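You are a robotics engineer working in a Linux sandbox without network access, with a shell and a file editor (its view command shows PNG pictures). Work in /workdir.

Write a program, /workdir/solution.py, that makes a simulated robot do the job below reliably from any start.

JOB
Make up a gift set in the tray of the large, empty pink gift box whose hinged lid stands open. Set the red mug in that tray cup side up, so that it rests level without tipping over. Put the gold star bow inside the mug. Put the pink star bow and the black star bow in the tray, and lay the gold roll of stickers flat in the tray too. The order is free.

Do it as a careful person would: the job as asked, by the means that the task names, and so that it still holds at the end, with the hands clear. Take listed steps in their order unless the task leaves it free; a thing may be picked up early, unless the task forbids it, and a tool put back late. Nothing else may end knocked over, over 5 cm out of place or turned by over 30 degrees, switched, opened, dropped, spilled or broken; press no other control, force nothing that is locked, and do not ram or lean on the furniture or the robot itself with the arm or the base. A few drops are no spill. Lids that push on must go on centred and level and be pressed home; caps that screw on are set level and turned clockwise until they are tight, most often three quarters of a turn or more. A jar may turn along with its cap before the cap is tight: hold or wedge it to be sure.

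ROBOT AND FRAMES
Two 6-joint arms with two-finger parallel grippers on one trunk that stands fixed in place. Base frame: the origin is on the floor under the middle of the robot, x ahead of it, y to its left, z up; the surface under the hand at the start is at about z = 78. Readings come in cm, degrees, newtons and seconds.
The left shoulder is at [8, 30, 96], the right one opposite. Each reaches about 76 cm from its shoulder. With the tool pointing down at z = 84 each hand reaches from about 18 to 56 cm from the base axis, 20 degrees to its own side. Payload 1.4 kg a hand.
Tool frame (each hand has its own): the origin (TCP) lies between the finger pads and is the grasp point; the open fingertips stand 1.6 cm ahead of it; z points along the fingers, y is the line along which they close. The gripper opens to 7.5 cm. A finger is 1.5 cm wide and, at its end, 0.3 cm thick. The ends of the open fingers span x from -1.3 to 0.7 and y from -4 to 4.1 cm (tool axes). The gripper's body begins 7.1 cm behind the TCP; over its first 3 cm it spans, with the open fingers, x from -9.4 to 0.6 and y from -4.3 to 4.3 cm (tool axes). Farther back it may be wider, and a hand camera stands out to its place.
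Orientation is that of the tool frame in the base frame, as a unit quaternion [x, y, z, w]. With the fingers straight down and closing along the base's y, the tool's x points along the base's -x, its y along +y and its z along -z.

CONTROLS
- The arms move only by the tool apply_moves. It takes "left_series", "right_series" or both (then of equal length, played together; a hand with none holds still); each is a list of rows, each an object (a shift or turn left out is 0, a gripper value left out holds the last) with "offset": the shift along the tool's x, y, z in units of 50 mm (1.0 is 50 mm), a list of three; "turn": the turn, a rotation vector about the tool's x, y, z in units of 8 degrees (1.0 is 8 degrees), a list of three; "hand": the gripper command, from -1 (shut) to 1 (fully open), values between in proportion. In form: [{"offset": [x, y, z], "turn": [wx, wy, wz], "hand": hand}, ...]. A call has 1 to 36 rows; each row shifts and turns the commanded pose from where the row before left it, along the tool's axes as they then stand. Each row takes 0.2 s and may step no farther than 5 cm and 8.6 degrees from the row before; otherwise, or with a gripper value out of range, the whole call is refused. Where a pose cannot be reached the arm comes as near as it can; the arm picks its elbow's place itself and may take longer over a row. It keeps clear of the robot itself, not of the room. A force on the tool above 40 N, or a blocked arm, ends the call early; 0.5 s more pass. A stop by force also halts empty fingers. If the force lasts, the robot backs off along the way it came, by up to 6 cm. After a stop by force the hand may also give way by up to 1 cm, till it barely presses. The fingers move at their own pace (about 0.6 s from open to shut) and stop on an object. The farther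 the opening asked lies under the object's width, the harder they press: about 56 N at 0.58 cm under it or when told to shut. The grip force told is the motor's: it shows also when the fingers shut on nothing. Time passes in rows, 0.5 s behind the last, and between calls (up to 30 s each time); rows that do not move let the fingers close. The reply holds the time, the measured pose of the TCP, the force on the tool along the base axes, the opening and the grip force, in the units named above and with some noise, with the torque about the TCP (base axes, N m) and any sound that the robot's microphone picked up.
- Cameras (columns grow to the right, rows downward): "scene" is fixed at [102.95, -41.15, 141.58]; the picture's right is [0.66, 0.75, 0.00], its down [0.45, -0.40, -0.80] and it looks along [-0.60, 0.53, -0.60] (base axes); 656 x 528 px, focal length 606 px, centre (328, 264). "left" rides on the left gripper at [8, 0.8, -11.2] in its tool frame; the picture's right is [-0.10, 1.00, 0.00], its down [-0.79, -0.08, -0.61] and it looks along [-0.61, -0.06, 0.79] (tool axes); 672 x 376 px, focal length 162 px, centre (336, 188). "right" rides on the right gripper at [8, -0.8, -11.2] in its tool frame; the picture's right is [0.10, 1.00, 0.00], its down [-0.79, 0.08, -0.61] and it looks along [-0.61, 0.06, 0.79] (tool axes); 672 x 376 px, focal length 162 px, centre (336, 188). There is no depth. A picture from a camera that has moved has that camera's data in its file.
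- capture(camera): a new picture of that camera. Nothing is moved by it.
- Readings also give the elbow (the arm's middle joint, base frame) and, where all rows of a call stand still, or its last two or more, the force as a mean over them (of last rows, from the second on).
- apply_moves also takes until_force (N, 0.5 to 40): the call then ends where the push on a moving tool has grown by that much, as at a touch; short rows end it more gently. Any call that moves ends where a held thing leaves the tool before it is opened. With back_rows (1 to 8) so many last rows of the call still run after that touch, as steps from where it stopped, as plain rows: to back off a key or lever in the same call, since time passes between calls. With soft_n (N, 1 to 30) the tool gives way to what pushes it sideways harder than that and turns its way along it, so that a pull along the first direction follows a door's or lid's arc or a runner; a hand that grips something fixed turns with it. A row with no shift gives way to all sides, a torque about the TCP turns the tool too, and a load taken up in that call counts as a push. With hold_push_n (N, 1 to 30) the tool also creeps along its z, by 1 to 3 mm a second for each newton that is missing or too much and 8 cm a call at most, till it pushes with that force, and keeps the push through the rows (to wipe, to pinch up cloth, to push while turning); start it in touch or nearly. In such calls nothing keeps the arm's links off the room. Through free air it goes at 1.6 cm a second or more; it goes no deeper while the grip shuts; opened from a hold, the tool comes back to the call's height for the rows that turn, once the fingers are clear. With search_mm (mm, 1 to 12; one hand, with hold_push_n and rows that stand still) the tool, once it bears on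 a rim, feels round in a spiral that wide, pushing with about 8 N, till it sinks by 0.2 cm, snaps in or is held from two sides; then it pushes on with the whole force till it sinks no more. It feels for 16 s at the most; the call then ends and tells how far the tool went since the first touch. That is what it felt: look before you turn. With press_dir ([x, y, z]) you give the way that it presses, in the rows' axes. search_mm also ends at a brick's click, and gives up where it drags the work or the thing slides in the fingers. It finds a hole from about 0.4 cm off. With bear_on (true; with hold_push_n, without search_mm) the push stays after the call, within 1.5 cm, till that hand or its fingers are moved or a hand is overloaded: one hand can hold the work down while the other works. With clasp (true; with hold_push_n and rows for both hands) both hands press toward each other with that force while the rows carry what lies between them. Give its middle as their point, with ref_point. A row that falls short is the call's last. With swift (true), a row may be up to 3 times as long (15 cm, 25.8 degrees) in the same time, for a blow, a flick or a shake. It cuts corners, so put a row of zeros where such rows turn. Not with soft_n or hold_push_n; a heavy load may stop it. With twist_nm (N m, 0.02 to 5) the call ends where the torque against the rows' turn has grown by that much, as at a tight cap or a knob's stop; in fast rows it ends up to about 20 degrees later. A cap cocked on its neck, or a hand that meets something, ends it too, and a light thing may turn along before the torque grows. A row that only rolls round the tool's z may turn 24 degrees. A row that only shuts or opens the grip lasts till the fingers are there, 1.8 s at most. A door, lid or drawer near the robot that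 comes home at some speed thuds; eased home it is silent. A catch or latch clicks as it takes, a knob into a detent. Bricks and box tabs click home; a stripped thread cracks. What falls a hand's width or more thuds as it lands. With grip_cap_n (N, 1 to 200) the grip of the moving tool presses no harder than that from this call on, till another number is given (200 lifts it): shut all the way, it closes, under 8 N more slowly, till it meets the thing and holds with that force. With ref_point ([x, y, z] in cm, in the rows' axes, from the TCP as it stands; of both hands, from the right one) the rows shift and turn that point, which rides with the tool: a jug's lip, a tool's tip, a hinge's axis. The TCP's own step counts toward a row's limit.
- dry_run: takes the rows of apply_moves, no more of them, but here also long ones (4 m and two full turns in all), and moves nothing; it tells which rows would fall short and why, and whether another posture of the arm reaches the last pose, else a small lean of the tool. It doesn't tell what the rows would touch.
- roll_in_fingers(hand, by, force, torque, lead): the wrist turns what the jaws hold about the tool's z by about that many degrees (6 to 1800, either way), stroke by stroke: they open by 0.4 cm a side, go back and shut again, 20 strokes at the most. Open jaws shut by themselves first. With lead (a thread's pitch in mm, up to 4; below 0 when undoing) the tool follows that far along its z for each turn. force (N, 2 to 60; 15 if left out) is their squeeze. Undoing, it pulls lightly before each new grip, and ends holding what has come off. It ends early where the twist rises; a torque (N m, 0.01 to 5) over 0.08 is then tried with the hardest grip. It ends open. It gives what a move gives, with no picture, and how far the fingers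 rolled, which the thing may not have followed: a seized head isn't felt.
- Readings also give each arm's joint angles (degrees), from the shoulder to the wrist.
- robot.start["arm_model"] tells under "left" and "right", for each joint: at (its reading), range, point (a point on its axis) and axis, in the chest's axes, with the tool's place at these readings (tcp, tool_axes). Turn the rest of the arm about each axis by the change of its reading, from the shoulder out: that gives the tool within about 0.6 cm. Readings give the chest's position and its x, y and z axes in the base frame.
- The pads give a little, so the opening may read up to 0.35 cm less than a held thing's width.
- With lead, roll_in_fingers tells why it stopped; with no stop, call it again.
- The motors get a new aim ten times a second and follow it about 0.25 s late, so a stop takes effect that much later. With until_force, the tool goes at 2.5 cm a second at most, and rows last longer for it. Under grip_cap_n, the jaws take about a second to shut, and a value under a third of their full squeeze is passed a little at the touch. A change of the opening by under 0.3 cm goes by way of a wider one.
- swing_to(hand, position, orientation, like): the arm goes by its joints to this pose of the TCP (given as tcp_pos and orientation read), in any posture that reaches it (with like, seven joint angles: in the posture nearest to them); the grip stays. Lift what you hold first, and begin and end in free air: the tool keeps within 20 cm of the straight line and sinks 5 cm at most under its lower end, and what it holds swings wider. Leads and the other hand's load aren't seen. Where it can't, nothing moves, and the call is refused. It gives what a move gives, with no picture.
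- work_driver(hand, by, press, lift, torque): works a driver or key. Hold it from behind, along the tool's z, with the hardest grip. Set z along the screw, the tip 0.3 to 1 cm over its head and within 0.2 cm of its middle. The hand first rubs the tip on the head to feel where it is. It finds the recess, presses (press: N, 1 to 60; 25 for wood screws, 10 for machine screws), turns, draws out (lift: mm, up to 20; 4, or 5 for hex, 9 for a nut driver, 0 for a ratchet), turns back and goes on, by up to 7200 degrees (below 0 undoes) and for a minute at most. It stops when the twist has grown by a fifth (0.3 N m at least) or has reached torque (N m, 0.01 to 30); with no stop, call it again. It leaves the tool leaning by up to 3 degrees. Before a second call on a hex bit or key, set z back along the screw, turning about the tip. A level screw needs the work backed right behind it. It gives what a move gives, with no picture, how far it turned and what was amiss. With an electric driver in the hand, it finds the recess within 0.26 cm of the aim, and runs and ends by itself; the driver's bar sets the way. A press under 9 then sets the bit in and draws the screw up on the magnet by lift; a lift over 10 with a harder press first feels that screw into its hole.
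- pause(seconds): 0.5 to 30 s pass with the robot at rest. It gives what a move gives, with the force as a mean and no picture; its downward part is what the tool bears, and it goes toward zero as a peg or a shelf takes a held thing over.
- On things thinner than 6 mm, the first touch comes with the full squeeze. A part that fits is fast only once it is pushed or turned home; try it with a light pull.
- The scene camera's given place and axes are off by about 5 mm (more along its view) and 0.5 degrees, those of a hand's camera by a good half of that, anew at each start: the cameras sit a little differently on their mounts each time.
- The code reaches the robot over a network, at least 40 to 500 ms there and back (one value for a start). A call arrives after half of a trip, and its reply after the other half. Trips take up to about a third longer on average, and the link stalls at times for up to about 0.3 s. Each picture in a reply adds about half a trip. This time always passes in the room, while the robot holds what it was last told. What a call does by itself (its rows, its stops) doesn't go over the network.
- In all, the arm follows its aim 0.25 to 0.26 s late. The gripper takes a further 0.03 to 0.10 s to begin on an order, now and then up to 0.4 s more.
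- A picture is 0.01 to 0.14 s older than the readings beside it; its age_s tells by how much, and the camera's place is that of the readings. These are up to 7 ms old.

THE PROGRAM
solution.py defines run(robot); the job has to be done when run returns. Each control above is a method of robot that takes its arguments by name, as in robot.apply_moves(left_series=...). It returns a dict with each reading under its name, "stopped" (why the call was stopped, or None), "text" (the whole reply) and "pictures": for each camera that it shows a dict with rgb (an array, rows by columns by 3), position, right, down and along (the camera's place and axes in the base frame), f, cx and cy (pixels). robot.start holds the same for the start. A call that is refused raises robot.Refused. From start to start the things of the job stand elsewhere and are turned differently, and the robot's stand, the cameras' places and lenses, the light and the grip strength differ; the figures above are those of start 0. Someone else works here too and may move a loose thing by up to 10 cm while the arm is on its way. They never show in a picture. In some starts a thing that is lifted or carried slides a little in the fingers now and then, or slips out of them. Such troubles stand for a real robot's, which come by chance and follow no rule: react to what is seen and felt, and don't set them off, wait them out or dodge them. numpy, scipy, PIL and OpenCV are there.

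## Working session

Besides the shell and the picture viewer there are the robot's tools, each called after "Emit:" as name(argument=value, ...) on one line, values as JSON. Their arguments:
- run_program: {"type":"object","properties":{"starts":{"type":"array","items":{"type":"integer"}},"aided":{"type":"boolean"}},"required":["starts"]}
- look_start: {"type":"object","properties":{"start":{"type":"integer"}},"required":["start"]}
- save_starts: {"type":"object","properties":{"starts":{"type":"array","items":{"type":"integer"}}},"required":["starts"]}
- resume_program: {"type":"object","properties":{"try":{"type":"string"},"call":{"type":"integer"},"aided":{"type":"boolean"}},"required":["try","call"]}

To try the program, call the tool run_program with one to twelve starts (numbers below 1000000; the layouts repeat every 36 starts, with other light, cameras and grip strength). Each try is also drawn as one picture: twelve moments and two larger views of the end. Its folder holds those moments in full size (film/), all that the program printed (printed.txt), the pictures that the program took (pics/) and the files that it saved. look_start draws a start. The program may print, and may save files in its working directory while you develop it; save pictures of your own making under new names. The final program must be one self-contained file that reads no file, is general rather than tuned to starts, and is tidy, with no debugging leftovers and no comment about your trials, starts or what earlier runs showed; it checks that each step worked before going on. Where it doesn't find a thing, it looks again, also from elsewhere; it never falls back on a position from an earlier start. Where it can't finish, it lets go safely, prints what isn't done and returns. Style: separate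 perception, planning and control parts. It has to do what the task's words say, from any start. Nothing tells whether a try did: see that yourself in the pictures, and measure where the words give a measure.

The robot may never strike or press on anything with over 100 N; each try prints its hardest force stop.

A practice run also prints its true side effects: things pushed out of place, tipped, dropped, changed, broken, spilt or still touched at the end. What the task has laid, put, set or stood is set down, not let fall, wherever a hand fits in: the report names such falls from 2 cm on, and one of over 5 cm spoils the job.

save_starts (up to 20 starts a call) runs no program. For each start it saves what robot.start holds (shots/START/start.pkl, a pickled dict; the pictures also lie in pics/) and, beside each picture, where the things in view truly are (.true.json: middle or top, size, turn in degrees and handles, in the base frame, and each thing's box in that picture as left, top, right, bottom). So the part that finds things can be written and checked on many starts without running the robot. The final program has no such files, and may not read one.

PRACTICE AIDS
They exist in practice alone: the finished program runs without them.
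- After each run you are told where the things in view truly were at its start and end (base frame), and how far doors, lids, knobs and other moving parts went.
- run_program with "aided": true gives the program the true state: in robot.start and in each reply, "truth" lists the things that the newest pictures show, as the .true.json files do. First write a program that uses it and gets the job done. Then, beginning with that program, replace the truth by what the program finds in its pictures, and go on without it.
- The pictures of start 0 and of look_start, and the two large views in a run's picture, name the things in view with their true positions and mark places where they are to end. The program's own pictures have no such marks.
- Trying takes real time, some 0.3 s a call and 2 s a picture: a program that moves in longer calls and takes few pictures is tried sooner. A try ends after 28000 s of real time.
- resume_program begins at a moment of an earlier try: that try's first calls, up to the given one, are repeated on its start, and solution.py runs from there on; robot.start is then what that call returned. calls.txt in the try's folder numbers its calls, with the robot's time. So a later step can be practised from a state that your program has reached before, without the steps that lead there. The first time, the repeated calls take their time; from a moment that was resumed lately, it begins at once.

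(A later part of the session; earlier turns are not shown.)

View /workdir/v/m1088.png

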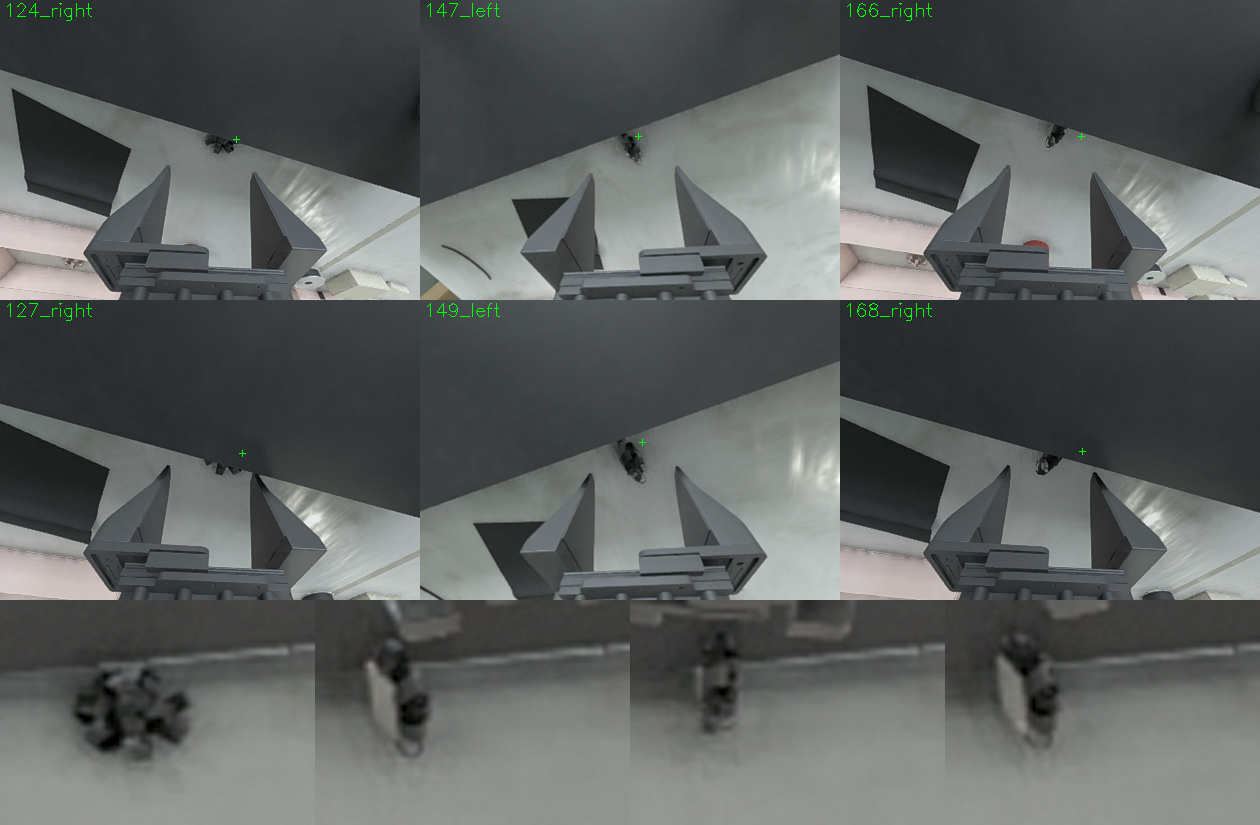

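```bash
cd /workdir && sed -n 1,215p src/p2b_things.py
```

```text
# ---- The robot's hands ---------------------------------------------------------------

# The edges that bound a finger as its camera sees it (y from the pad): ends, points to use, way outward.
FINGER_OUTLINE = [((0.7, 0.22, 1.2), (0.7, 0.67, -1.1), 7, (0, 1, 0)),
                  ((0.7, 0.78, -1.6), (0.7, 2.15, -4.8), 9, (0, 1, 0)),
                  ((-1.5, 0.17, 1.0), (-4.5, 0.36, -2.2), 10, (0, -1, 0)),
                  ((0.52, 0.12, 1.54), (0.52, 0.18, 1.54), 2, (1, 0, 1))]


@dataclass
class Calibration:
    """How one hand and its camera truly lie, compared with what the motors read."""
    side: str
    mount: Pose = None                                              # the camera in the tool frame
    twist: np.ndarray = field(default_factory=lambda: np.zeros(3))  # of the wrist's pitch, lean and roll
    shift: np.ndarray = field(default_factory=lambda: np.zeros(3))
    known: bool = False

    def _error(self, pose):
        joints = inverse_kinematics(self.side, pose)[0]
        return wrist_axes(joints + np.r_[0, 0, 0, self.twist]) @ np.swapaxes(wrist_axes(joints), -1, -2)

    def true(self, read):
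        return Pose(read.p + self.shift, self._error(read) @ read.R)

    def read(self, true):
        return Pose(true.p - self.shift, np.swapaxes(self._error(true), -1, -2) @ true.R)

    def learn(self, read, true):
        joints = inverse_kinematics(self.side, read)[0]
        wrist = Rotation.from_matrix(turn(2, -joints[0]) @ true.R @ FINGERS_DOWN).as_euler("YXZ", degrees=True)
        self.twist = wrap(wrist - [joints[1:4].sum() - 180.0, joints[4], joints[5]])
        self.shift = true.p - read.p
        self.known = True


def fit_mount(view, tool, opening):
    """The hand camera's pose in the tool frame, from where it sees the fingers (None if it cannot tell)."""
    points, tangents, outward = [], [], []
    for first, last, count, way in FINGER_OUTLINE:
        for mirror in (np.array([1, 1, 1]), np.array([1, -1, 1])):
            points.append((np.linspace(first, last, count) + (0, opening / 2, 0)) * mirror)
            tangents += [unit(np.subtract(last, first)) * mirror] * count
            outward += [way * mirror] * count
    points = tool.outward(np.vstack(points))
    pixels, normals = edge_normals(view, points, np.array(tangents) @ tool.R.T)
    beyond = view.project(points + 0.1 * np.array(outward) @ tool.R.T)[0] - pixels
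    normals *= np.sign((normals * beyond).sum(1))[:, None]
    darkness = np.clip(-np.log(view.light), 0.0, 1.3)
    fit = fit_outline(view, darkness, lambda motion: (points, normals), view.eye.p, np.full(6, 0.3), 0.6)
    return fit.place(tool).inverse() @ view.eye if fit.share > 0.72 else None


def calibrate(view, box, calibration, read, laden):
    """Corrects the hand's pose by where its camera sees the box; tells whether that could be done.

    What a laden hand holds hides much of the box; then less of its outline will do, if that fits well.
    """
    tool = calibration.true(read)
    sigma = (1.0, 1.0, 1.0, 0.5, 0.5, 0.4) if calibration.known else (3.0, 3.0, 3.0, 1.0, 1.0, 0.6)
    fit = fit_box(view, box, tool.p, sigma)
    if fit.share < 0.65 or fit.count < (40 if laden and calibration.known and fit.share > 0.85 else 70):
        return False
    calibration.learn(read, fit.transform().inverse() @ tool)
    view.eye, view.height_doubt = calibration.true(read) @ calibration.mount, 0.25
    return True


# ---- Round things --------------------------------------------------------------------

RIM = heading(np.arange(0.0, 360.0, 5.0))
SIGHT_ANGLES = np.radians(np.arange(0.0, 360.0, 20.0))
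RIBBON_SIZE = {GOLD_BOW: 0.955, PINK_BOW: 0.975, BLACK_BOW: 1.0}   # of a bow's patch of colour against its outline


def body_points(name):
    """Points on a thing's surface, in its own frame (from the middle of its foot), ring by ring."""
    kind = KINDS[name]
    heights = np.linspace(0.4, kind.height, 19) if name == MUG else np.linspace(0.0, kind.height, 7)
    return np.vstack([at_height(kind.radius * RIM, z) for z in heights])


def handle_points(bearings):
    """Points along the mug's handle, for handles that point to these bearings."""
    return heading(bearings)[..., None, :] * HANDLE[:, :1] + HANDLE[:, 1:] * UP


def silhouettes(view, name, feet):
    """Pixels of the middles of things that stand on `feet`, and the ways from there to their outlines."""
    kind = KINDS[name]
    middles = feet + UP * kind.height / 2
    sight = unit(middles - view.eye.p)
    across = unit(np.cross(sight, UP))
    normals = (np.cos(SIGHT_ANGLES)[:, None] * np.cross(across, sight)[:, None]
               + np.sin(SIGHT_ANGLES)[:, None] * across[:, None])
    half = np.array([kind.radius, kind.radius, kind.height / 2])
    if name in BOWS:
        outline = half * unit(normals * half)
    else:
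        outline = half * at_height(unit(normals[..., :2]), 2 * ramp(normals[..., 2], -0.2, 0.2) - 1)
    pixels = view.project(middles)[0][:, None]
    return pixels, view.project(middles[:, None] + outline)[0] - pixels


def likeness(view, name, feet):
    """How much the picture looks like the thing standing on each of `feet`, and how much of it would show."""
    kind = KINDS[name]

    def mean_over(image, pixels):
        seen = view.clear(pixels) & (view.sample(view.screen, pixels) > apart(feet, view.eye.p)[:, None])
        return (view.sample(image, pixels) * seen).sum(1) / np.maximum(seen.sum(1), 1), seen.mean(1)

    def top(radius):
        return view.project(feet[:, None] + at_height(radius * RIM[::6], kind.height))[0]

    middles, ways = silhouettes(view, name, feet)
    inside = middles + np.hstack([0.4 * ways[:, ::2], 0.75 * ways])
    if name == MUG:
        wall = grid(np.arange(-60, 61, 20), (1.5, 3.0, 4.5, 6.0))
        facing = heading(bearing(view.eye.p - feet)[:, None] + wall[:, 0])
        inside = view.project(feet[:, None] + at_height(kind.radius * facing, wall[:, 1]))[0]
    outside = middles + np.hstack([1.35 * ways, 1.7 * ways])
    within, shown = mean_over(view.member[name], inside)
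    around = np.sort(view.sample(view.member[name], outside), 1)
    score = within - 2.0 * around[:, :-6 if name == MUG else -3].mean(1)
    if name == MUG:
        steepness = (view.eye.p[2] - feet[:, 2] - kind.height) / apart(feet, view.eye.p)
        score -= mean_over(view.member[MUG], top(2.6))[0] * ramp(steepness, 0.1, 0.3)
    elif name == ROLL:
        hole = mean_over(view.light, top(0.5))[0] / np.maximum(mean_over(view.light, top(2.3))[0], 0.01)
        score *= 0.5 + 0.5 * ramp(hole, 0.85, 0.65)
    ground, framed = mean_over(view.ground, outside)
    if name in BOWS:
        score *= ramp(ground, 0.35, 0.6)
    shown = np.minimum(shown, 1.5 * framed) * (length(ways).min(1) > 2.5)
    return score * ramp(shown, 0.25, 0.6), shown


def count_in_card(view, name):
    """Lets the pale card that covers the middle of an overturned bow count as a part of it."""
    ribbon = cv2.morphologyEx(np.uint8(view.member[name] > 0.5), cv2.MORPH_CLOSE, np.ones((9, 9)))
    hulls = np.zeros_like(view.screen)
    for outline in cv2.findContours(ribbon, cv2.RETR_EXTERNAL, cv2.CHAIN_APPROX_SIMPLE)[0]:
        rays = view.rays(outline[:, 0])
        places = rays * (TABLE_Z + 1.0 - view.eye.p[2]) / np.minimum(rays[:, 2:], -0.01)
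        if np.ptp(places, axis=0).max() < 4.0 * KINDS[name].radius:
            cv2.fillConvexPoly(hulls, cv2.convexHull(outline), 1.0)
    view.member[name] = np.maximum(view.member[name], hulls * ramp(view.light, 0.55, 0.75))


def fit_bow(view, name, foot, height_doubt):
    """The place near `foot` where a bow's outline best parts its colour from the ground, and how well it does.

    Where the camera's height is in doubt, the bow's size in the picture has a say in how far away it is.
    """
    member, half = view.member[name] - 0.5, UP * KINDS[name].height / 2
    if name == BLACK_BOW and height_doubt:   # its shadow is dark too, but less so against the ground round it
        middles, ways = silhouettes(view, name, foot[None])
        around = np.percentile(view.sample(view.light, middles + np.hstack([1.4 * ways, 1.7 * ways])), 65)
        member = np.minimum(member, ramp(view.light / around, 0.6, 0.35) - 0.5)
    rings = RIBBON_SIZE[name] * np.linspace(0.7, 1.3, 6)
    sight = foot + half - view.eye.p
    drop = sight[2]
    for reach, stretch in ((1.3, 0.2), (0.5, 0.1)):
        across = unit(np.cross(sight, UP))
        steps = np.linspace(-reach, reach, 9)
        trials = grid(steps, steps, np.linspace(-stretch, stretch, 7) if height_doubt else [0.0])
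        sights = (sight + trials[:, :2] @ [across, unit(np.cross(across, sight))]) * np.exp(trials[:, 2:])
        middles, ways = silhouettes(view, name, view.eye.p + sights - half)
        pixels = middles + np.hstack([ring * ways for ring in rings])
        signs = np.repeat([1, 1, 1, -1, -1, -1], ways.shape[1])
        score = (view.sample(member, pixels) * view.clear(pixels) * signs).mean(1)
        weight = np.exp((score - score.max()) / 0.012)
        sight = weight @ sights / weight.sum()
    trust = height_doubt ** 2 / (height_doubt ** 2 + (0.035 * drop) ** 2)
    return view.eye.p + sight * (trust + (1 - trust) * drop / sight[2]) - half, score.max()


def hull_outline(view, points, keep):
    """Those of a convex body's points that bound its picture, and the outward normals there."""
    pixels = view.project(points)[0]
    corners = pixels[cv2.convexHull(pixels.astype(np.float32), returnPoints=False)[:, 0]]
    normals = unit(np.roll(corners, -1, 0) - corners)[:, ::-1] * [1, -1]
    inside = (corners * normals).sum(1) - pixels @ normals.T
    bounding = (inside.min(1) < 0.15) & keep
    return bounding, normals[inside.argmin(1)][bounding]


def fit_cylinder(view, name, pose, sigma, least_share=0.55):
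    """The place of the mug's or the roll's foot at which its outline lies on the picture; or None.

    Where the colour runs on beyond the outline, as into the mug's handle, that part counts as hidden.
    Unless most of the outline shows, it must be met from two opposite sides.
    """
    own = body_points(name)
    points = pose.outward(own)
    coloured = own[:, 2] < KINDS[name].height - (1.4 if name == MUG else -1.0)

    def outline(motion):
        bounding, normals = hull_outline(view, moved(points, pose.p, motion), coloured)
        return points[bounding], normals

    fit = fit_outline(view, view.tone[name], outline, pose.p, sigma, 0.5)
    if fit.count < 10:
        return None
    bounding, normals = outline(fit.motion)
    pixels = view.project(fit.apply(bounding))[0]
    offsets, found = find_edges(view, view.tone[name], pixels, normals, 2.5, 0.5)
    met = found & (np.abs(offsets) < 1.3)
    shown = met | (view.clear(pixels) & (view.sample(view.member[name], pixels + 1.5 * normals) < 0.5))
    opposed = ((normals[met] @ normals[met].T < -0.7).sum(1) >= 3).sum() >= 6
    if met.sum() > (least_share if opposed else 0.85) * shown.sum() and (opposed or shown.mean() > 0.6):
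        return fit.apply(pose.p)
```

Emit:
run_program(starts=[1088], aided=true)

```text
start 1088: the program ran to its end; ended at 375 s after 212 calls; force stops 1, the hardest at 40 N; side effects: none; picture: runs/065_start1088/film.png
truly, at the start (base frame, cm): mug middle [52.1, 15.5, 82.7], turned -65.0 degrees; pink large magnetic gift box tray top [62.0, -14.0, 78.2], turned -92.0 degrees; star bow middle [29.6, 29.4, 78.9], turned -9.0 degrees; star bow middle [30.2, 12.8, 78.9], turned -113.0 degrees; star bow middle [18.8, 14.3, 78.9], turned -105.0 degrees; seal sticker roll middle [29.9, -23.7, 79.5], turned -167.0 degrees; cord offcut middle [31.9, -32.0, 78.2]; black rag middle [32.4, -8.0, 78.2]; ribbon spool middle [53.0, 54.0, 79.4], turned -164.0 degrees; large magnetic gift box middle [62.0, -14.0, 81.5], turned -92.0 degrees; gold magnetic gift box ribbon tab middle [70.8, 20.0, 79.3], turned to 0.0 degrees (shut -150.0, open 150.0); pink sliding gift box ribbon tab middle [73.4, 44.0, 80.3], turned to -0.0 degrees (shut -150.0, open 150.0); gold magnetic gift box lid middle [75.8, 20.0, 82.9], turned to -0.0 degrees (shut 0.0, open 125.0); magnetic gift box middle [77.0, 20.0, 80.5], turned -90.0 degrees; sliding gift box middle [51.0, 70.0, 80.2], turned -180.0 degrees; pink sliding gift box drawer middle [80.8, 44.0, 79.8], slid to -0.0 (shut 0.0, open 10.0)
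truly, at the end (base frame, cm): mug middle [57.3, -4.1, 83.0], turned -35.0 degrees; pink large magnetic gift box tray top [62.0, -14.0, 78.2], turned -92.0 degrees; star bow middle [56.0, -2.7, 79.9], turned 55.0 degrees; star bow middle [67.2, -14.6, 79.2], turned -140.0 degrees; star bow middle [56.1, -23.3, 79.2], turned 148.0 degrees; seal sticker roll middle [54.9, -13.6, 79.8], turned 139.0 degrees; ribbon spool middle [53.0, 54.0, 79.4], turned -164.0 degrees; cord offcut middle [31.9, -32.0, 78.2]
truly, parts that move: gold magnetic gift box ribbon tab turns from -150 (shut) to 150 (open) degrees: 0 at the start, 0 to 0 on the way, 0 at the end; pink sliding gift box ribbon tab turns from -150 (shut) to 150 (open) degrees: -0 at the start, -0 to -0 on the way, -0 at the end; gold magnetic gift box lid turns from 0 (shut) to 125 (open) degrees: -0 at the start, -0 to -0 on the way, -0 at the end; pink sliding gift box drawer slides from 0 (shut) to 100 (open) mm: -0 at the start, -0 to -0 on the way, -0 at the end; pink magnetic gift box ribbon tab turns from -150 (shut) to 150 (open) degrees: 0 at the start, 0 to 0 on the way, 0 at the end; pink magnetic gift box lid turns from 0 (shut) to 125 (open) degrees: -0 at the start, -0 to -0 on the way, -0 at the end; pink large magnetic gift box lid turns from 0 (shut) to 125 (open) degrees: 125 at the start, 125 to 125 on the way, 125 at the end; pink large magnetic gift box ribbon tab turns from -150 (shut) to 150 (open) degrees: -124.6 at the start, -124.6 to -124.6 on the way, -124.6 at the end
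Setback: the left arm was stopped: stopped in row 1 (left hand): the force on the tool passed its limit at 40 N (the readings are from after the stop); the commanded pose is now the measured one
The gift set is made up.
```

```bash
cd /workdir && cp final_v5.py solution.py; awk '/PICK black/{c++} c>=1' runs/065_start1088/log.txt | head -32 | sed -E 's/lag \[[^]]*\] \[[^]]*\]//; s/ +/ /g' | cut -c1-230; sed -n 1,180p src/p2c_world.py
```

```text
PICK black star bow left [ 6. -0. 0.] rim 0 -> table [27. 6. 78.] cost 5.2
 [106] t184.0 l rows 1 at [31.47 55.42 96.84] [45. 20. -0.] F [-0. 1. -0.] w 7.5 g 0.0 
 [107] t187.8 l rows 14 at [18.52 12.62 91.82] [ 6. 1. -0.] F [ 3. -1. 2.] w 7.5 g 0.0 
LOOK [109] left True twist [-0.2 -2.2 3.7] shift [-0.55 -0.68 -0.27] | red mu[51.2 16.5] black [18.7 12.7] gold r[ 55. -14.3] pink s[ 66.9 -15.4] h4
 truth mug[51. 16.5 82.7] star[51.4 16.4 79.6] star[ 67. -15.2 79.2] star[18.5 13.4 78.9] seal[ 54.7 -14.3 79.8]
 [110] t191.7 l rows 4 at [18.51 12.58 83.41] [ 6. 1. -1.] F [ 0. -1. 3.] w 7.5 g 0.1 
LOOK [111] left True twist [-0.2 -1.8 3.7] shift [-0.51 -0.97 -0.19] | red mu[51.2 16.5] black [18.7 12.7] gold r[ 55. -14.3] pink s[ 66.9 -15.4] h4
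 truth mug[51. 16.5 82.7] star[51.4 16.4 79.6] star[ 67. -15.2 79.2] star[18.5 13.4 78.9]<tool [-0. 1.2 4.6]> seal[ 54.7 -14.3 79.8]
 [112] t193.7 l rows 1 at [18.41 12.57 83.18] [7. 0. 0.] F [-2. -0. 1.] w 7.5 g 0.0 
 settled 1 err [ 0.03 0.06 -0.05] rot 0.7
 [113] t194.8 l rows 1 at [18.49 12.61 82.33] [7. 0. 0.] F [ 0. -1. 2.] w 7.5 g 0.0 
 [114] t195.9 l rows 1 at [18.45 12.63 81.3 ] [7. 0. 0.] F [-0. -0. 3.] w 7.5 g 0.1 
 [115] t197.1 l rows 1 at [18.49 12.66 80.32] [7. 0. 1.] F [-0. 1. 2.] w 7.5 g 0.1 
 lowered 3 err [-0.05 -0.03 0.01] rot 1.0
 [116] t199.7 l rows 1 at [18.37 12.71 80.25] [7. 0. 1.] F [ 0. 0. -0.] w 4.73 g 21.7 
 [117] t200.8 l rows 1 at [18.37 12.72 80.24] [7. 0. 1.] F [1. 0. 1.] w 4.73 g 21.9 
 [118] t202.4 l rows 3 at [18.21 12.98 82.79] [ 6. -0. 1.] F [ 0. 0. -3.] w 4.73 g 21.4 
 [119] t204.5 l rows 5 at [18.45 12.87 93.57] [ 6. -0. 1.] F [-0. 1. -3.] w 4.73 g 21.9 
SET table [27. 6. 78.]
 [120] t207.7 l rows 10 at [26.48 6.65 91.51] [-49. 10. 0.] F [ 1. -2. 1.] w 4.73 g 21.6 
LOOK [122] left True twist [ 0.2 -1.8 3.3] shift [-0.81 -0.69 -0.38] grip [-0.36 0. 1.92] up [-0.11 0.12 0.99] | red mu[51.2 16.5] gold r[ 55. -14.3] pink s[ 66.9 -15.4] h3
 truth mug[51. 16.5 82.7] star[51.4 16.4 79.6] star[ 67. -15.2 79.2] star[26.4 6.6 90.1]tilt10 yaw-161.0<tool [-0.2 -0.2 1.3]> seal[ 54.7 -14.3 79.8]
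 [123] t210.9 l rows 1 at [26.56 6.49 91.49] [-49. 10. 1.] F [-3. 4. -2.] w 4.73 g 21.5 
 [124] t212.7 l rows 4 at [26.67 6.19 82.71] [-49. 10. 0.] F [ 1. -2. 2.] w 4.73 g 21.5 
 settled 0 err [-0.01 0.2 -0.45] rot 0.6
 [125] t213.8 l rows 1 at [26.66 6.36 81.67] [-49. 10. 0.] F [-1. -1. 4.] w 4.73 g 21.2 
 [126] t215.0 l rows 1 at [26.71 6.41 80.61] [-49. 10. 1.] F [-0. -2. 2.] w 4.73 g 22.0 
 [127] t216.2 l rows 1 at [26.7 6.41 80.59] [-49. 10. 1.] F [-1. -0. 5.] w 4.73 g 22.1 
 [128] t217.3 l rows 1 at [26.69 6.39 80.58] [-49. 10. 1.] F [-1. 0. 7.] w 4.73 g 21.6 
 [129] t218.5 l rows 1 at [26.7 6.4 80.56] [-49. 10. 1.] F [0. 0. 8.] w 4.73 g 21.9 
 [130] t219.7 l rows 1 at [26.73 6.35 80.45] [-49. 11. 1.] F [-1. 1. 10.] w 4.73 g 21.5 
 [131] t220.8 l rows 1 at [26.78 6.26 80.34] [-49. 11. 1.] F [-2. -0. 9.] w 4.73 g 21.6 


# ---- What is known of the table ------------------------------------------------------

TRAY, TABLE = "tray", "table"
CELL = 0.5
CELLS = at_height(grid(*(np.arange(axis[0], axis[-1], CELL) for axis in WORK_AREA)), TABLE_Z).reshape(
    len(np.arange(WORK_AREA[0][0], WORK_AREA[0][-1], CELL)), -1, 3)
CLOSE_RANGE = 30.0   # of a hand's camera, within which it is trusted over the scene camera
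SLACK = 4.5          # by which two cameras may differ about one place


def hand_range(view):
    """How far off a hand's camera sees the table steeply enough."""
    return min(2.2 * (view.eye.p[2] - TABLE_Z), view.reach)


class World:
    """The box, the things and the free table, as last seen."""

    def __init__(self):
        self.box = None
        self.things = {}                   # name: pose of the middle of its foot
        self.handle = np.zeros(len(RIM))   # evidence for the handle's direction in the mug's own frame
        self.fallen = None                 # pose of the mug's foot while it lies on its side, and not among the things
        self.mug_left_at = None            # where the mug last left the fingers or escaped them
        self.held = None
        self.unseen = set()                # things that have been put down and not been seen since
        self.faint = set()                 # bows that have only been made out dimly, from afar
        self.handled = set()               # things that have been in the fingers
        self.dropped = set()               # things that have slipped out of them and not been set down since
        self.strayed = set()               # bows that have gone missing since, and may lie upside down
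        self.bow_let_go = None             # where the gold bow may have left the mug unnoticed
        self.bow_seen_in_mug = False
        self.decoys = {name: [] for name in KINDS}
        self.misses = []                   # grasps that failed: name, place, tool axes
        self.taken_from = []               # places on the table where things have been picked up
        self.stops_made = dict.fromkeys(KINDS, 0)
        self.clutter = np.full(CELLS.shape[:2], 0.5, np.float32)

    def slabs(self):
        return [BEAM] + [(self.box @ frame, half) for frame, half in BOX_SLABS if self.box is not None]

    def in_tray(self, points, margin=0.0):
        return (np.abs(self.box.inward(points)[..., :2]) < BOX_HALF - BOX_WALL - margin).all(-1)

    def on_ground(self, points):
        return at_height(points, TABLE_Z + TRAY_FLOOR * self.in_tray(at_height(points, TABLE_Z)))

    def surely_table(self, points):
        """Whether points lie between the box and places where things stand or stood."""
        corners = self.box.outward(at_height(grid((-1, 1), (-1, 1)) * (BOX_HALF - 4.0), 0.0))
        places = np.vstack([corners, *self.taken_from, *(pose.p for pose in self.things.values())])
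        edges = ConvexHull(places[:, :2]).equations
        return (points[:, :2] @ edges[:, :2].T + edges[:, 2] < 0.5).all(1)

    def is_done(self, name):
        """Whether a thing is where it belongs. A mug that has fallen there is not trusted to rest level."""
        if name == GOLD_BOW:
            return self.bow_let_go is not None and name not in self.things
        if name not in self.things or (name == MUG and MUG in self.dropped):
            return False
        return bool(self.in_tray(self.things[name].p, KINDS[name].radius - 1.0))

    def undone(self):
        return [name for name in (GOLD_BOW, ROLL, PINK_BOW, BLACK_BOW, MUG) if not self.is_done(name)]

    def missing(self):
        return [name for name in self.undone() if name not in self.things and not (name == MUG and self.fallen)]

    def take(self, name):
        self.held = name
        self.misses.pop()
        self.faint.discard(name)
        self.handled.add(name)
        self.taken_from.append(self.things[name].p)
        if name == GOLD_BOW:
            self.bow_let_go = None
        if name == MUG:
            self.bow_seen_in_mug = False
        return self.things.pop(name)

    def put(self, name, pose, goal):
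        self.held = None
        self.dropped.discard(name)
        if goal == MUG:
            self.bow_let_go = pose.p
            return
        self.things[name] = Pose(self.on_ground(pose.p), turn(2, bearing(pose.R[:, 0])))
        self.unseen.add(name)
        self.stops_made[name] += goal == TABLE
        if name == MUG:
            self.mug_left_at = pose.p

    def lose(self, name, place):
        self.held = None
        self.dropped.add(name)
        self.decoys[name].clear()
        if name == MUG:
            self.mug_left_at = place
        if name == MUG and self.bow_let_go is not None:
            self.bow_let_go = place

    def expect_miss(self, name, axes):
        """Counts a grasp as missed until the thing is taken."""
        self.misses.append((name, self.things[name].p, axes))

    def missed_axes(self, name):
        return [axes for other, place, axes in self.misses if other == name and apart(place, self.things[name].p) < 2.0]

    def drop_phantoms(self, most_misses):
        """Stops believing in things that the fingers keep missing."""
        for name in list(self.things):
            if len(self.missed_axes(name)) >= most_misses:
                self.decoys[name].append(self.things.pop(name).p)
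                self.misses = [miss for miss in self.misses if miss[0] != name]

    def drop_look_alikes(self):
        """Stops believing in the bows that are left over when no hand can get at them."""
        for name in self.undone():
            if name in BOWS and name in self.things and MUG in self.things:
                self.decoys[name].append(self.things.pop(name).p)

    def reconsider_decoys(self):
        """Gives what has been ruled out another chance, for things that are found nowhere else."""
        for name in self.missing():
            self.decoys[name].clear()

    def handle_bearings(self):
        """The directions, in the mug's own frame, that its handle may have."""
        best = self.handle.max()
        return bearing(RIM[self.handle >= best - 1.5 - 0.3 * max(best, 0.0)])

    def clutter_at(self, points, clutter=None):
        cells = (points[..., :2] - CELLS[0, 0, :2]) / CELL
        return View.sample(self.clutter if clutter is None else clutter, cells[..., ::-1])

    def locate_box(self, view):
        """Finds the box in the scene camera's picture, or follows it if it has been moved."""
        box = None
        if self.box is not None:
            box, fit = settle_box(view, self.box)
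            if fit.share < 0.6:
                box = None
        box = box or find_box(view)
        if self.box is None:
            self.box = box
        elif box is not None and length(box.outward(BOX_EDGES) - self.box.outward(BOX_EDGES)).max() > 1.2:
            for name, pose in self.things.items():
                if self.in_tray(pose.p):
                    self.things[name] = box @ self.box.inverse() @ pose
                    self.unseen.add(name)
            self.box = box

    def observe(self, view, from_hand):
        """Takes in what a picture shows; its camera must be placed in the same frame as the box."""
        view.screen_slabs(self.slabs())
        for foot, radius, top in POSTS:
            view.screen_body(np.vstack([at_height(foot + radius * RIM[::9], z) for z in (BEAM[0].p[2], top)]))
        for name in KINDS:
            if name == self.held or (name == GOLD_BOW and self.bow_seen_in_mug):
                continue
            if name == MUG and self._track_fallen(view, from_hand):
                self.handle = 0.8 * self.handle + handle_evidence(view.toward(self.fallen.p), self.fallen)
                self._cover(view, MUG, self.fallen)
                continue
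            if name in BOWS and name in self.handled and name in self.missing():
                self.strayed.add(name)
            if name in self.strayed:
                count_in_card(view, name)
            foot = self._track(view, name, from_hand)
            if name not in self.things:
                continue
            pose = self.things[name] if foot is None else Pose(foot, self.things[name].R)
            if name == MUG and foot is not None:
                self.handle = 0.8 * self.handle + handle_evidence(view.toward(foot), pose)
            if name == MUG and from_hand and self.held != GOLD_BOW:
                self._check_mug(view, pose)
            self._cover(view, name, pose)
        self._map_clutter(view, from_hand)
```

```bash
cd /workdir; awk '/PICK black/{c++} c>=1' runs/065_start1088/log.txt | sed -n 33,44p | sed -E 's/lag \[[^]]*\] \[[^]]*\]//; s/ +/ /g' | cut -c1-200; grep -B7 -A3 "passed its limit" runs/065_start1088/log.txt | head -12 | sed -E 's/ +/ /g' | cut -c1-200; sed -n 215,307p src/p2c_world.py; grep -n "BEAM\b.*=\|^POSTS\|^CAMERA\|def gripper_spheres" -A1 src/p1_geom.py src/p0_head.py src/p2a_perception.py | head -20
```

```text
 lowered 7 err [-0.12 0.13 -0.08] rot 1.0
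 [132] t222.2 l rows 1 at [26.81 6.24 79.69] [-48. 10. 0.] F [-0. -0. 1.] w 6.01 g 0.0 stopped in row 1 (left hand): the force on the tool passed its limit at 40 N (the readings are from after the sto
PRINT Setback: the left arm was stopped: stopped in row 1 (left hand): the force on the tool passed its limit at 40 N (the readings are from after the stop); the commanded pose is now the measured one
RECOVER ['black star bow'] set()
 [133] t224.4 l rows 6 at [26.74 6.5 93.48] [-49. 10. 0.] F [ 1. 0. -3.] w 6.26 g 0.1 
LOOK [134] scene None | red mu[51.2 16.5] gold r[ 55. -14.3] pink s[ 66.9 -15.4] black [27.7 6. ] h3
 truth mug[51. 16.5 82.7] star[51.4 16.4 79.6] star[ 67. -15.2 79.2] star[27.1 6.2 78.9] seal[ 54.7 -14.3 79.8]
 [136] t231.8 l rows 16 at [31.14 55.37 97.1 ] [45. 20. 0.] F [-4. -4. -2.] w 6.26 g 0.1 
PICK black star bow right [59. 20. 0.] rim 0 -> tray [ 55.65 -23.74 78.3 ] cost 0.0
 [138] t234.4 r rows 1 at [ 31.57 -55.36 97.13] [-45. 20. 0.] F [ 0. -1. 0.] w 7.5 g 0.0 
 [139] t239.5 r rows 20 at [27.12 5.61 91.58] [59. 21. 0.] F [-3. -7. -0.] w 7.5 g 0.1 
LOOK [141] right True twist [-4.2 -1.2 1.6] shift [-1.07 0.64 0.31] | red mu[51.2 16.5] gold r[ 55. -14.3] pink s[ 66.9 -15.4] black [26.8 6. ] h3
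 [126] t215.0 l rows 1 at [26.71 6.41 80.61] [-49. 10. 1.] lag [ 0.05 -0.11 0.35] [-0.4 -0.5 -0.3 0.5 0.7 0.4] F [-0. -2. 2.] w 4.73 g 22.0 
 [127] t216.2 l rows 1 at [26.7 6.41 80.59] [-49. 10. 1.] lag [ 0.04 -0.11 0.68] [-0.4 -1. -0.5 1.2 0.7 0.4] F [-1. -0. 5.] w 4.73 g 22.1 
 [128] t217.3 l rows 1 at [26.69 6.39 80.58] [-49. 10. 1.] lag [ 0.03 -0.13 1. ] [-0.4 -1.4 -0.8 1.9 0.7 0.5] F [-1. 0. 7.] w 4.73 g 21.6 
 [129] t218.5 l rows 1 at [26.7 6.4 80.56] [-49. 10. 1.] lag [ 0.04 -0.12 1.3 ] [-0.4 -2. -0.8 2.3 0.6 0.4] F [0. 0. 8.] w 4.73 g 21.9 
 [130] t219.7 l rows 1 at [26.73 6.35 80.45] [-49. 11. 1.] lag [ 0.07 -0.17 1.49] [-0.4 -2.2 -1. 2.7 0.7 0.5] F [-1. 1. 10.] w 4.73 g 21.5 
 [131] t220.8 l rows 1 at [26.78 6.26 80.34] [-49. 11. 1.] lag [ 0.12 -0.26 1.56] [-0.4 -2.3 -1.1 2.7 0.6 0.5] F [-2. -0. 9.] w 4.73 g 21.6 
 lowered 7 err [-0.12 0.13 -0.08] rot 1.0
 [132] t222.2 l rows 1 at [26.81 6.24 79.69] [-48. 10. 0.] lag [ 0.15 -0.28 0.91] [-0.2 -1. -1.2 1.9 0.2 0.4] F [-0. -0. 1.] w 6.01 g 0.0 stopped in row 1 (left hand): the force on the tool passed its
PRINT Setback: the left arm was stopped: stopped in row 1 (left hand): the force on the tool passed its limit at 40 N (the readings are from after the stop); the commanded pose is now the measured one
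RECOVER ['black star bow'] set()
 [133] t224.4 l rows 6 at [26.74 6.5 93.48] [-49. 10. 0.] lag [-0.07 0.26 -0.52] [ 0.2 0.4 0.7 -0.3 -0.1 -0.4] F [ 1. 0. -3.] w 6.26 g 0.1 
LOOK [134] scene None | red mu[51.2 16.5] gold r[ 55. -14.3] pink s[ 66.9 -15.4] black [27.7 6. ] h3
    def _candidates(self, view, name, from_hand):
        """Places where the picture may show the thing, and how much it looks so."""
        feet = self.on_ground(CELLS[::2, ::2].reshape(-1, 3))
        pixels, seen = view.project(feet + UP * min(KINDS[name].height / 2, 3.0))
        seen &= view.sample(cv2.dilate(view.member[name], np.ones((7, 7))), pixels) > 0.4
        seen &= self.in_tray(feet) | (from_shoulders(feet) < KINDS[name].reach)
        if from_hand:
            seen &= apart(feet, view.eye.p) < hand_range(view)
        if name == GOLD_BOW and self.bow_let_go is not None:
            seen &= apart(feet, self.bow_let_go) < 20.0
        feet = feet[seen]
        return feet, likeness(view, name, feet)[0] if len(feet) else np.zeros(0)

    def _track(self, view, name, from_hand):
        """Finds, follows or loses one thing; tells where the picture shows its foot, if it does."""
        if name in self.things and from_hand and apart(self.things[name].p, view.eye.p) < CLOSE_RANGE:
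            foot = self._refine(view, name, self.things[name].p, True)
            if foot is not None:
                self._note(name, foot, True, SLACK)
                return foot
        feet, score = self._candidates(view, name, from_hand)
        close = from_hand & (apart(feet, view.eye.p) < CLOSE_RANGE)
        for decoy in self.decoys[name]:
            score -= 0.5 * (apart(feet, decoy) < SLACK) * ~close
        if name in self.faint and (name not in self.things or (score > 0.75).any()):
            self.faint.remove(name)
            self.things.pop(name, None)
        if name in self.things:
            shift = apart(feet, self.things[name].p)
            if not (score[shift < SLACK] > 0.3).any():
                self._doubt(view, name, from_hand)
            if name in self.things:
                score += np.select([shift < SLACK, close & (shift < 12.0)], [0.3, -0.2], -np.inf)
        for _ in range(3):
            if not len(feet) or score.max() < 0.6:
                break
            best = score.argmax()
            foot = self._refine(view, name, feet[best], close[best])
            if foot is not None:
                if name in BOWS and name not in self.things and score[best] < 0.7:
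                    self.faint.add(name)
                self._note(name, foot, close[best], SLACK + 1.0 if from_hand else 2.5)
                return foot
            score[apart(feet, feet[best]) < 3.0] = 0.0
        return None

    def _doubt(self, view, name, from_hand):
        """Forgets a thing that is not seen although its place is in plain sight.

        For a thing in the tray that takes a second look, close and well placed.
        """
        foot = self.things[name].p
        away = apart(foot, view.eye.p)
        if from_hand and not (9.0 * (name == MUG) < away < min(CLOSE_RANGE, hand_range(view))):
            return
        if likeness(view, name, foot[None])[1][0] < 0.8 or view.project(foot + SLACK * RIM)[1].mean() < 0.8:
            return
        if not self.is_done(name):
            del self.things[name]
            self.decoys[name] += [foot] * from_hand
        elif name in self.unseen and from_hand and view.height_doubt < 0.5:
            del self.things[name]
        else:
            self.unseen.add(name)

    def _refine(self, view, name, foot, close):
        """The place near `foot` at which the thing's outline fits the picture; or None."""
        view, doubt = view.toward(foot), view.height_doubt * close
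        ground = self.on_ground(foot)[2]
        foot = at_height(foot, np.clip(foot[2], ground - 2.5 * doubt, ground + 2.5 * doubt))
        if name in BOWS:
            foot, score = fit_bow(view, name, foot, doubt)
            return foot if score > 0.25 or not close else None
        sigma = (0.01, 0.01, 0.01, 0.8, 0.8, 0.01 + 0.7 * doubt)
        return fit_cylinder(view, name, Pose(foot, np.eye(3)), sigma, 0.66 if name == MUG and close else 0.55)

    def _note(self, name, foot, close, slack):
        """Takes a sighting. One from afar only counts if the thing is new or has moved by more than `slack`."""
        known = self.things.get(name)
        self.unseen.discard(name)
        if close:
            self.faint.discard(name)
        if known is None or apart(foot, known.p) > slack:
            self.things[name] = Pose(foot, np.eye(3))
            if name == MUG:
                self.handle[:] = 0.0
        elif close:
            self.things[name] = Pose(foot, known.R)
        for other in BOWS if close else ():
            if other != name and other in self.things and apart(self.things[other].p, foot) < KINDS[name].radius + 0.3:
                del self.things[other]

    @staticmethod
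src/p1_geom.py:188:CAMERA_IN_TOOL = np.array([8.6, 0.0, -11.9])
src/p1_geom.py-189-GRIP_POINT = np.array([-0.3, 0.0, 0.6])
--
src/p1_geom.py:204:def gripper_spheres(opening):
src/p1_geom.py-205-    """Spheres that stand for the fingers, the gripper's body, the wrist and the hand camera."""
--
src/p1_geom.py:221:BEAM = (Pose(np.array([5.6, 0.0, 83.0]), np.eye(3)), np.array([10.8, 43.0, 3.3]))
src/p1_geom.py:222:POSTS = [(SWING_AXIS["left"], 5.5, 104.0), (SWING_AXIS["right"], 5.5, 104.0), (np.zeros(3), 5.0, 170.0)]
src/p1_geom.py-223-
```

```bash
cd /workdir && grep -n "def gripper_spheres" -B12 -A16 src/p1_geom.py; grep -n "def clear\b\|def screen_slabs\|def screen_body" -A13 src/p2a_perception.py | head -60; sed -n 34,40p src/p4_control.py; sed -n 76,106p src/p4_control.py; sed -n 216,262p src/p2b_things.py
```

```text
192-def finger_corners(opening, sign):
193-    """The four corners of each cross-section of one finger, in the tool frame."""
194-    return np.array([[[x, sign * (opening / 2 + y), z] for x in (low, high) for y in (0, thick)]
195-                     for z, low, high, thick in FINGER])
196-
197-
198-def chain(first, last, radius, spacing):
199-    """Spheres (x, y, z, radius) along a line."""
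200-    count = int(np.ceil(length(np.subtract(last, first)) / spacing)) + 1
201-    return np.column_stack([np.linspace(first, last, count), np.full(count, radius)])
202-
203-
204:def gripper_spheres(opening):
205-    """Spheres that stand for the fingers, the gripper's body, the wrist and the hand camera."""
206-    spheres = []
207-    for z in (1.3, 0.4, -0.6, -1.8, -3.2, -4.7, -6.2):
208-        low, high, thick = (np.interp(-z, -FINGER[:, 0], FINGER[:, k]) for k in (1, 2, 3))
209-        radius = max(0.3, thick / 2)
210-        for sign in (1, -1):
211-            y = sign * (opening / 2 + thick - radius)
212-            spheres.append(chain((high - radius, y, z), (low + radius, y, z), radius, 4.5))
213-    spheres += [chain((x, -3.0, -8.0), (x, 3.0, -8.0), 1.6, 3.0) for x in (-0.8, -8.8)]
214-    spheres.append([[-4.4, 0, -12, 3.6], [-4.4, 0, -17, 3.6], [-10, 0, -17.5, 5.0]])
215-    spheres.append(chain((0, 0, -11.8), CAMERA_IN_TOOL - (2, 0, 0), 0.9, 1.7))
216-    spheres += [[[*(CAMERA_IN_TOOL + (0, y, 0)), 1.6]] for y in (-0.8, 0.8)]
217-    return np.vstack(spheres)
218-
219-
220-# The robot's own beam, and its shoulders and mast as posts (place, radius, top).
104:    def clear(self, pixels):
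105-        return self.holds(pixels) & (self.sample(self.blocked, pixels) < 0.2)
106-
107-    def paint(self, mask, corners, grow=0):
108-        """Marks the picture of a convex body in a mask."""
109-        if self.eye.inward(corners)[:, 2].min() > 0.7:
110-            hull = cv2.convexHull(np.rint(self.project(corners)[0]).astype(np.int32))
111-            cv2.fillConvexPoly(mask, hull, 1.0)
112-            if grow:
113-                cv2.polylines(mask, [hull], True, 1.0, 2 * grow)
114-
115-    def block_gripper(self, tool, opening, grow):
116-        for sign in (1, -1):
117-            corners = finger_corners(opening, sign)
--
123:    def screen_slabs(self, slabs):
124-        rays = self.rays(grid(*(np.arange(0.5, size, 2) for size in self.size[::-1]))[:, ::-1])
125-        depth = np.minimum(np.min([slab_depth(self.eye.p, rays, frame, half) for frame, half in slabs], 0), FAR)
126-        distance = np.where(self.eye.p[2] + depth * rays[:, 2] > TABLE_Z, depth * length(rays[:, :2]), FAR)
127-        distance = cv2.resize(np.float32(distance).reshape(self.size[::-1] // 2), tuple(self.size),
128-                              interpolation=cv2.INTER_NEAREST)
129-        self.screen = np.minimum(self.screen, cv2.erode(distance, np.ones((5, 5))))
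130-
131:    def screen_body(self, corners):
132-        mask = np.zeros_like(self.screen)
133-        self.paint(mask, corners, 2)
134-        self.screen = np.minimum(self.screen, np.where(mask > 0, np.float32(apart(corners, self.eye.p).min()), FAR))
135-
136-    def toward(self, point):
137-        """This view, with all that stands in front of the point blocked."""
138-        view = copy(self)
139-        view.blocked = np.maximum(self.blocked, self.screen < apart(point, self.eye.p))
140-        return view
141-
142-    def block_arm(self, side, tool, opening):
143-        self.block_gripper(tool, opening, 6)
144-        shoulder, elbow, pitch, wrist = arm_points(side, inverse_kinematics(side, tool)[0])
    def pose(self):
        return self.calibration.true(self.read)

    def holds(self, name):
        low, high = HANDLING[name].widths
        return self.clenched and low < self.opening < high

            self._nudge(error * (1.0, 1.0, 0.7))

    def lower(self, target):
        """Goes down to a pose in short steps, stopping where it meets something; tells the height left."""
        friction = 0.7 + 0.02 * apart(target.p, SWING_AXIS[self.side]) + 0.5 * self.bears_mug
        most_lag = max(friction, self.read.p[2] - self.aim.p[2] + 1.1)
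        for _ in range(20):
            error = target.p - self.pose.p
            if error[2] > -0.12 or self.read.p[2] - self.aim.p[2] > most_lag:
                break
            self._nudge(at_height(0.7 * error * (np.abs(error) > 0.08), 0.0), min(-error[2], 1.0))
        return self.pose.p[2] - target.p[2]

    def rest_mug(self):
        """Stops bearing the mug's weight, so that the ground takes it."""
        self.bears_mug = False
        self._run([Pose(at_height(self.aim.p, self.read.p[2] - 0.6), self.aim.R)], FINE_PACE / 2)

    def open(self, width, force=200.0):
        self.clenched = False
        self._call([{"hand": 2 * width / FULL_OPENING - 1}], grip_cap_n=force)

    def shut(self, force):
        self.clenched = True
        self._call([{"hand": -1.0}], grip_cap_n=force)
        for _ in range(3):
            before = self.opening
            self._call([{}])
            if abs(self.opening - before) < 0.08:
                return

    return None


def held_pose(view, name, tool, held, handle_bearings):
    """Where a held thing now sits in the tool frame; it is masked in the view afterwards.

    The mug can slide and swing between the pads, and the roll can sink to their tips; both show best at the foot.
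    """
    if name == MUG:
        for handle in handle_points(handle_bearings)[:, :, None] + grid(*[(-0.6, 0.6)] * 3):
            view.paint(view.blocked, (tool @ held).outward(handle.reshape(-1, 3)), 2)
    foot = None if name in BOWS else fit_cylinder(view, name, tool @ held, (5.0, 5.0, 0.01, 0.8, 0.8, 0.6))
    if foot is not None:
        foot = np.where([True, False, True], tool.inward(foot), held.p)
        sunk = -held.inward(foot)[2]
        if name == ROLL and sunk > 0.8:
            held = held.shifted(-sunk * held.R[:, 2])
        if name == MUG and length(foot - held.p) > 0.7:
            swing = bearing((foot - GRIP_POINT)[::-2]) - bearing((held.p - GRIP_POINT)[::-2])
            held = Pose(foot, turn(1, swing) @ held.R)
    view.paint(view.blocked, (tool @ held).outward(body_points(name)), 6)
    return held


def handle_evidence(view, mug):
    """For each direction of RIM in the mug's own frame, how much the picture speaks for a handle there."""
    body = np.zeros_like(view.blocked)
    view.paint(body, mug.outward(body_points(MUG)), 2)
    pixels = view.project(mug.outward(handle_points(bearing(RIM)).reshape(-1, 3)))[0].reshape(len(RIM), -1, 2)
    red = view.sample(cv2.dilate(view.member[MUG], np.ones((2, 2))), pixels)
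    return ((2 * red - 1) * view.clear(pixels) * (view.sample(body, pixels) < 0.1)).sum(1)


def gold_in_mug(view, mug):
    """Whether gold ribbon lies on the mug's dark floor (None if the picture cannot tell)."""
    points = mug.outward(np.vstack([at_height(radius * RIM[::3], 2.2) for radius in (0.8, 1.5, 2.2)]))
    sight = view.eye.p - points
    mouth = points + sight * (KINDS[MUG].height - 2.2) / np.maximum(sight[:, 2:], 0.1)
    pixels = view.project(points)[0]
    shown = (apart(mouth, mug.p) < KINDS[MUG].radius - 1.0) & view.clear(pixels)
    if shown.mean() < 0.25:
        return None
    gold = view.sample(ramp(view.yellowness, 0.25, 0.45) * view.ruffled, pixels[shown]).mean()
    if gold < 0.05 and np.median(view.sample(view.light, pixels[shown])) < 0.35:
        return False
    return True if gold > 0.3 else None
```

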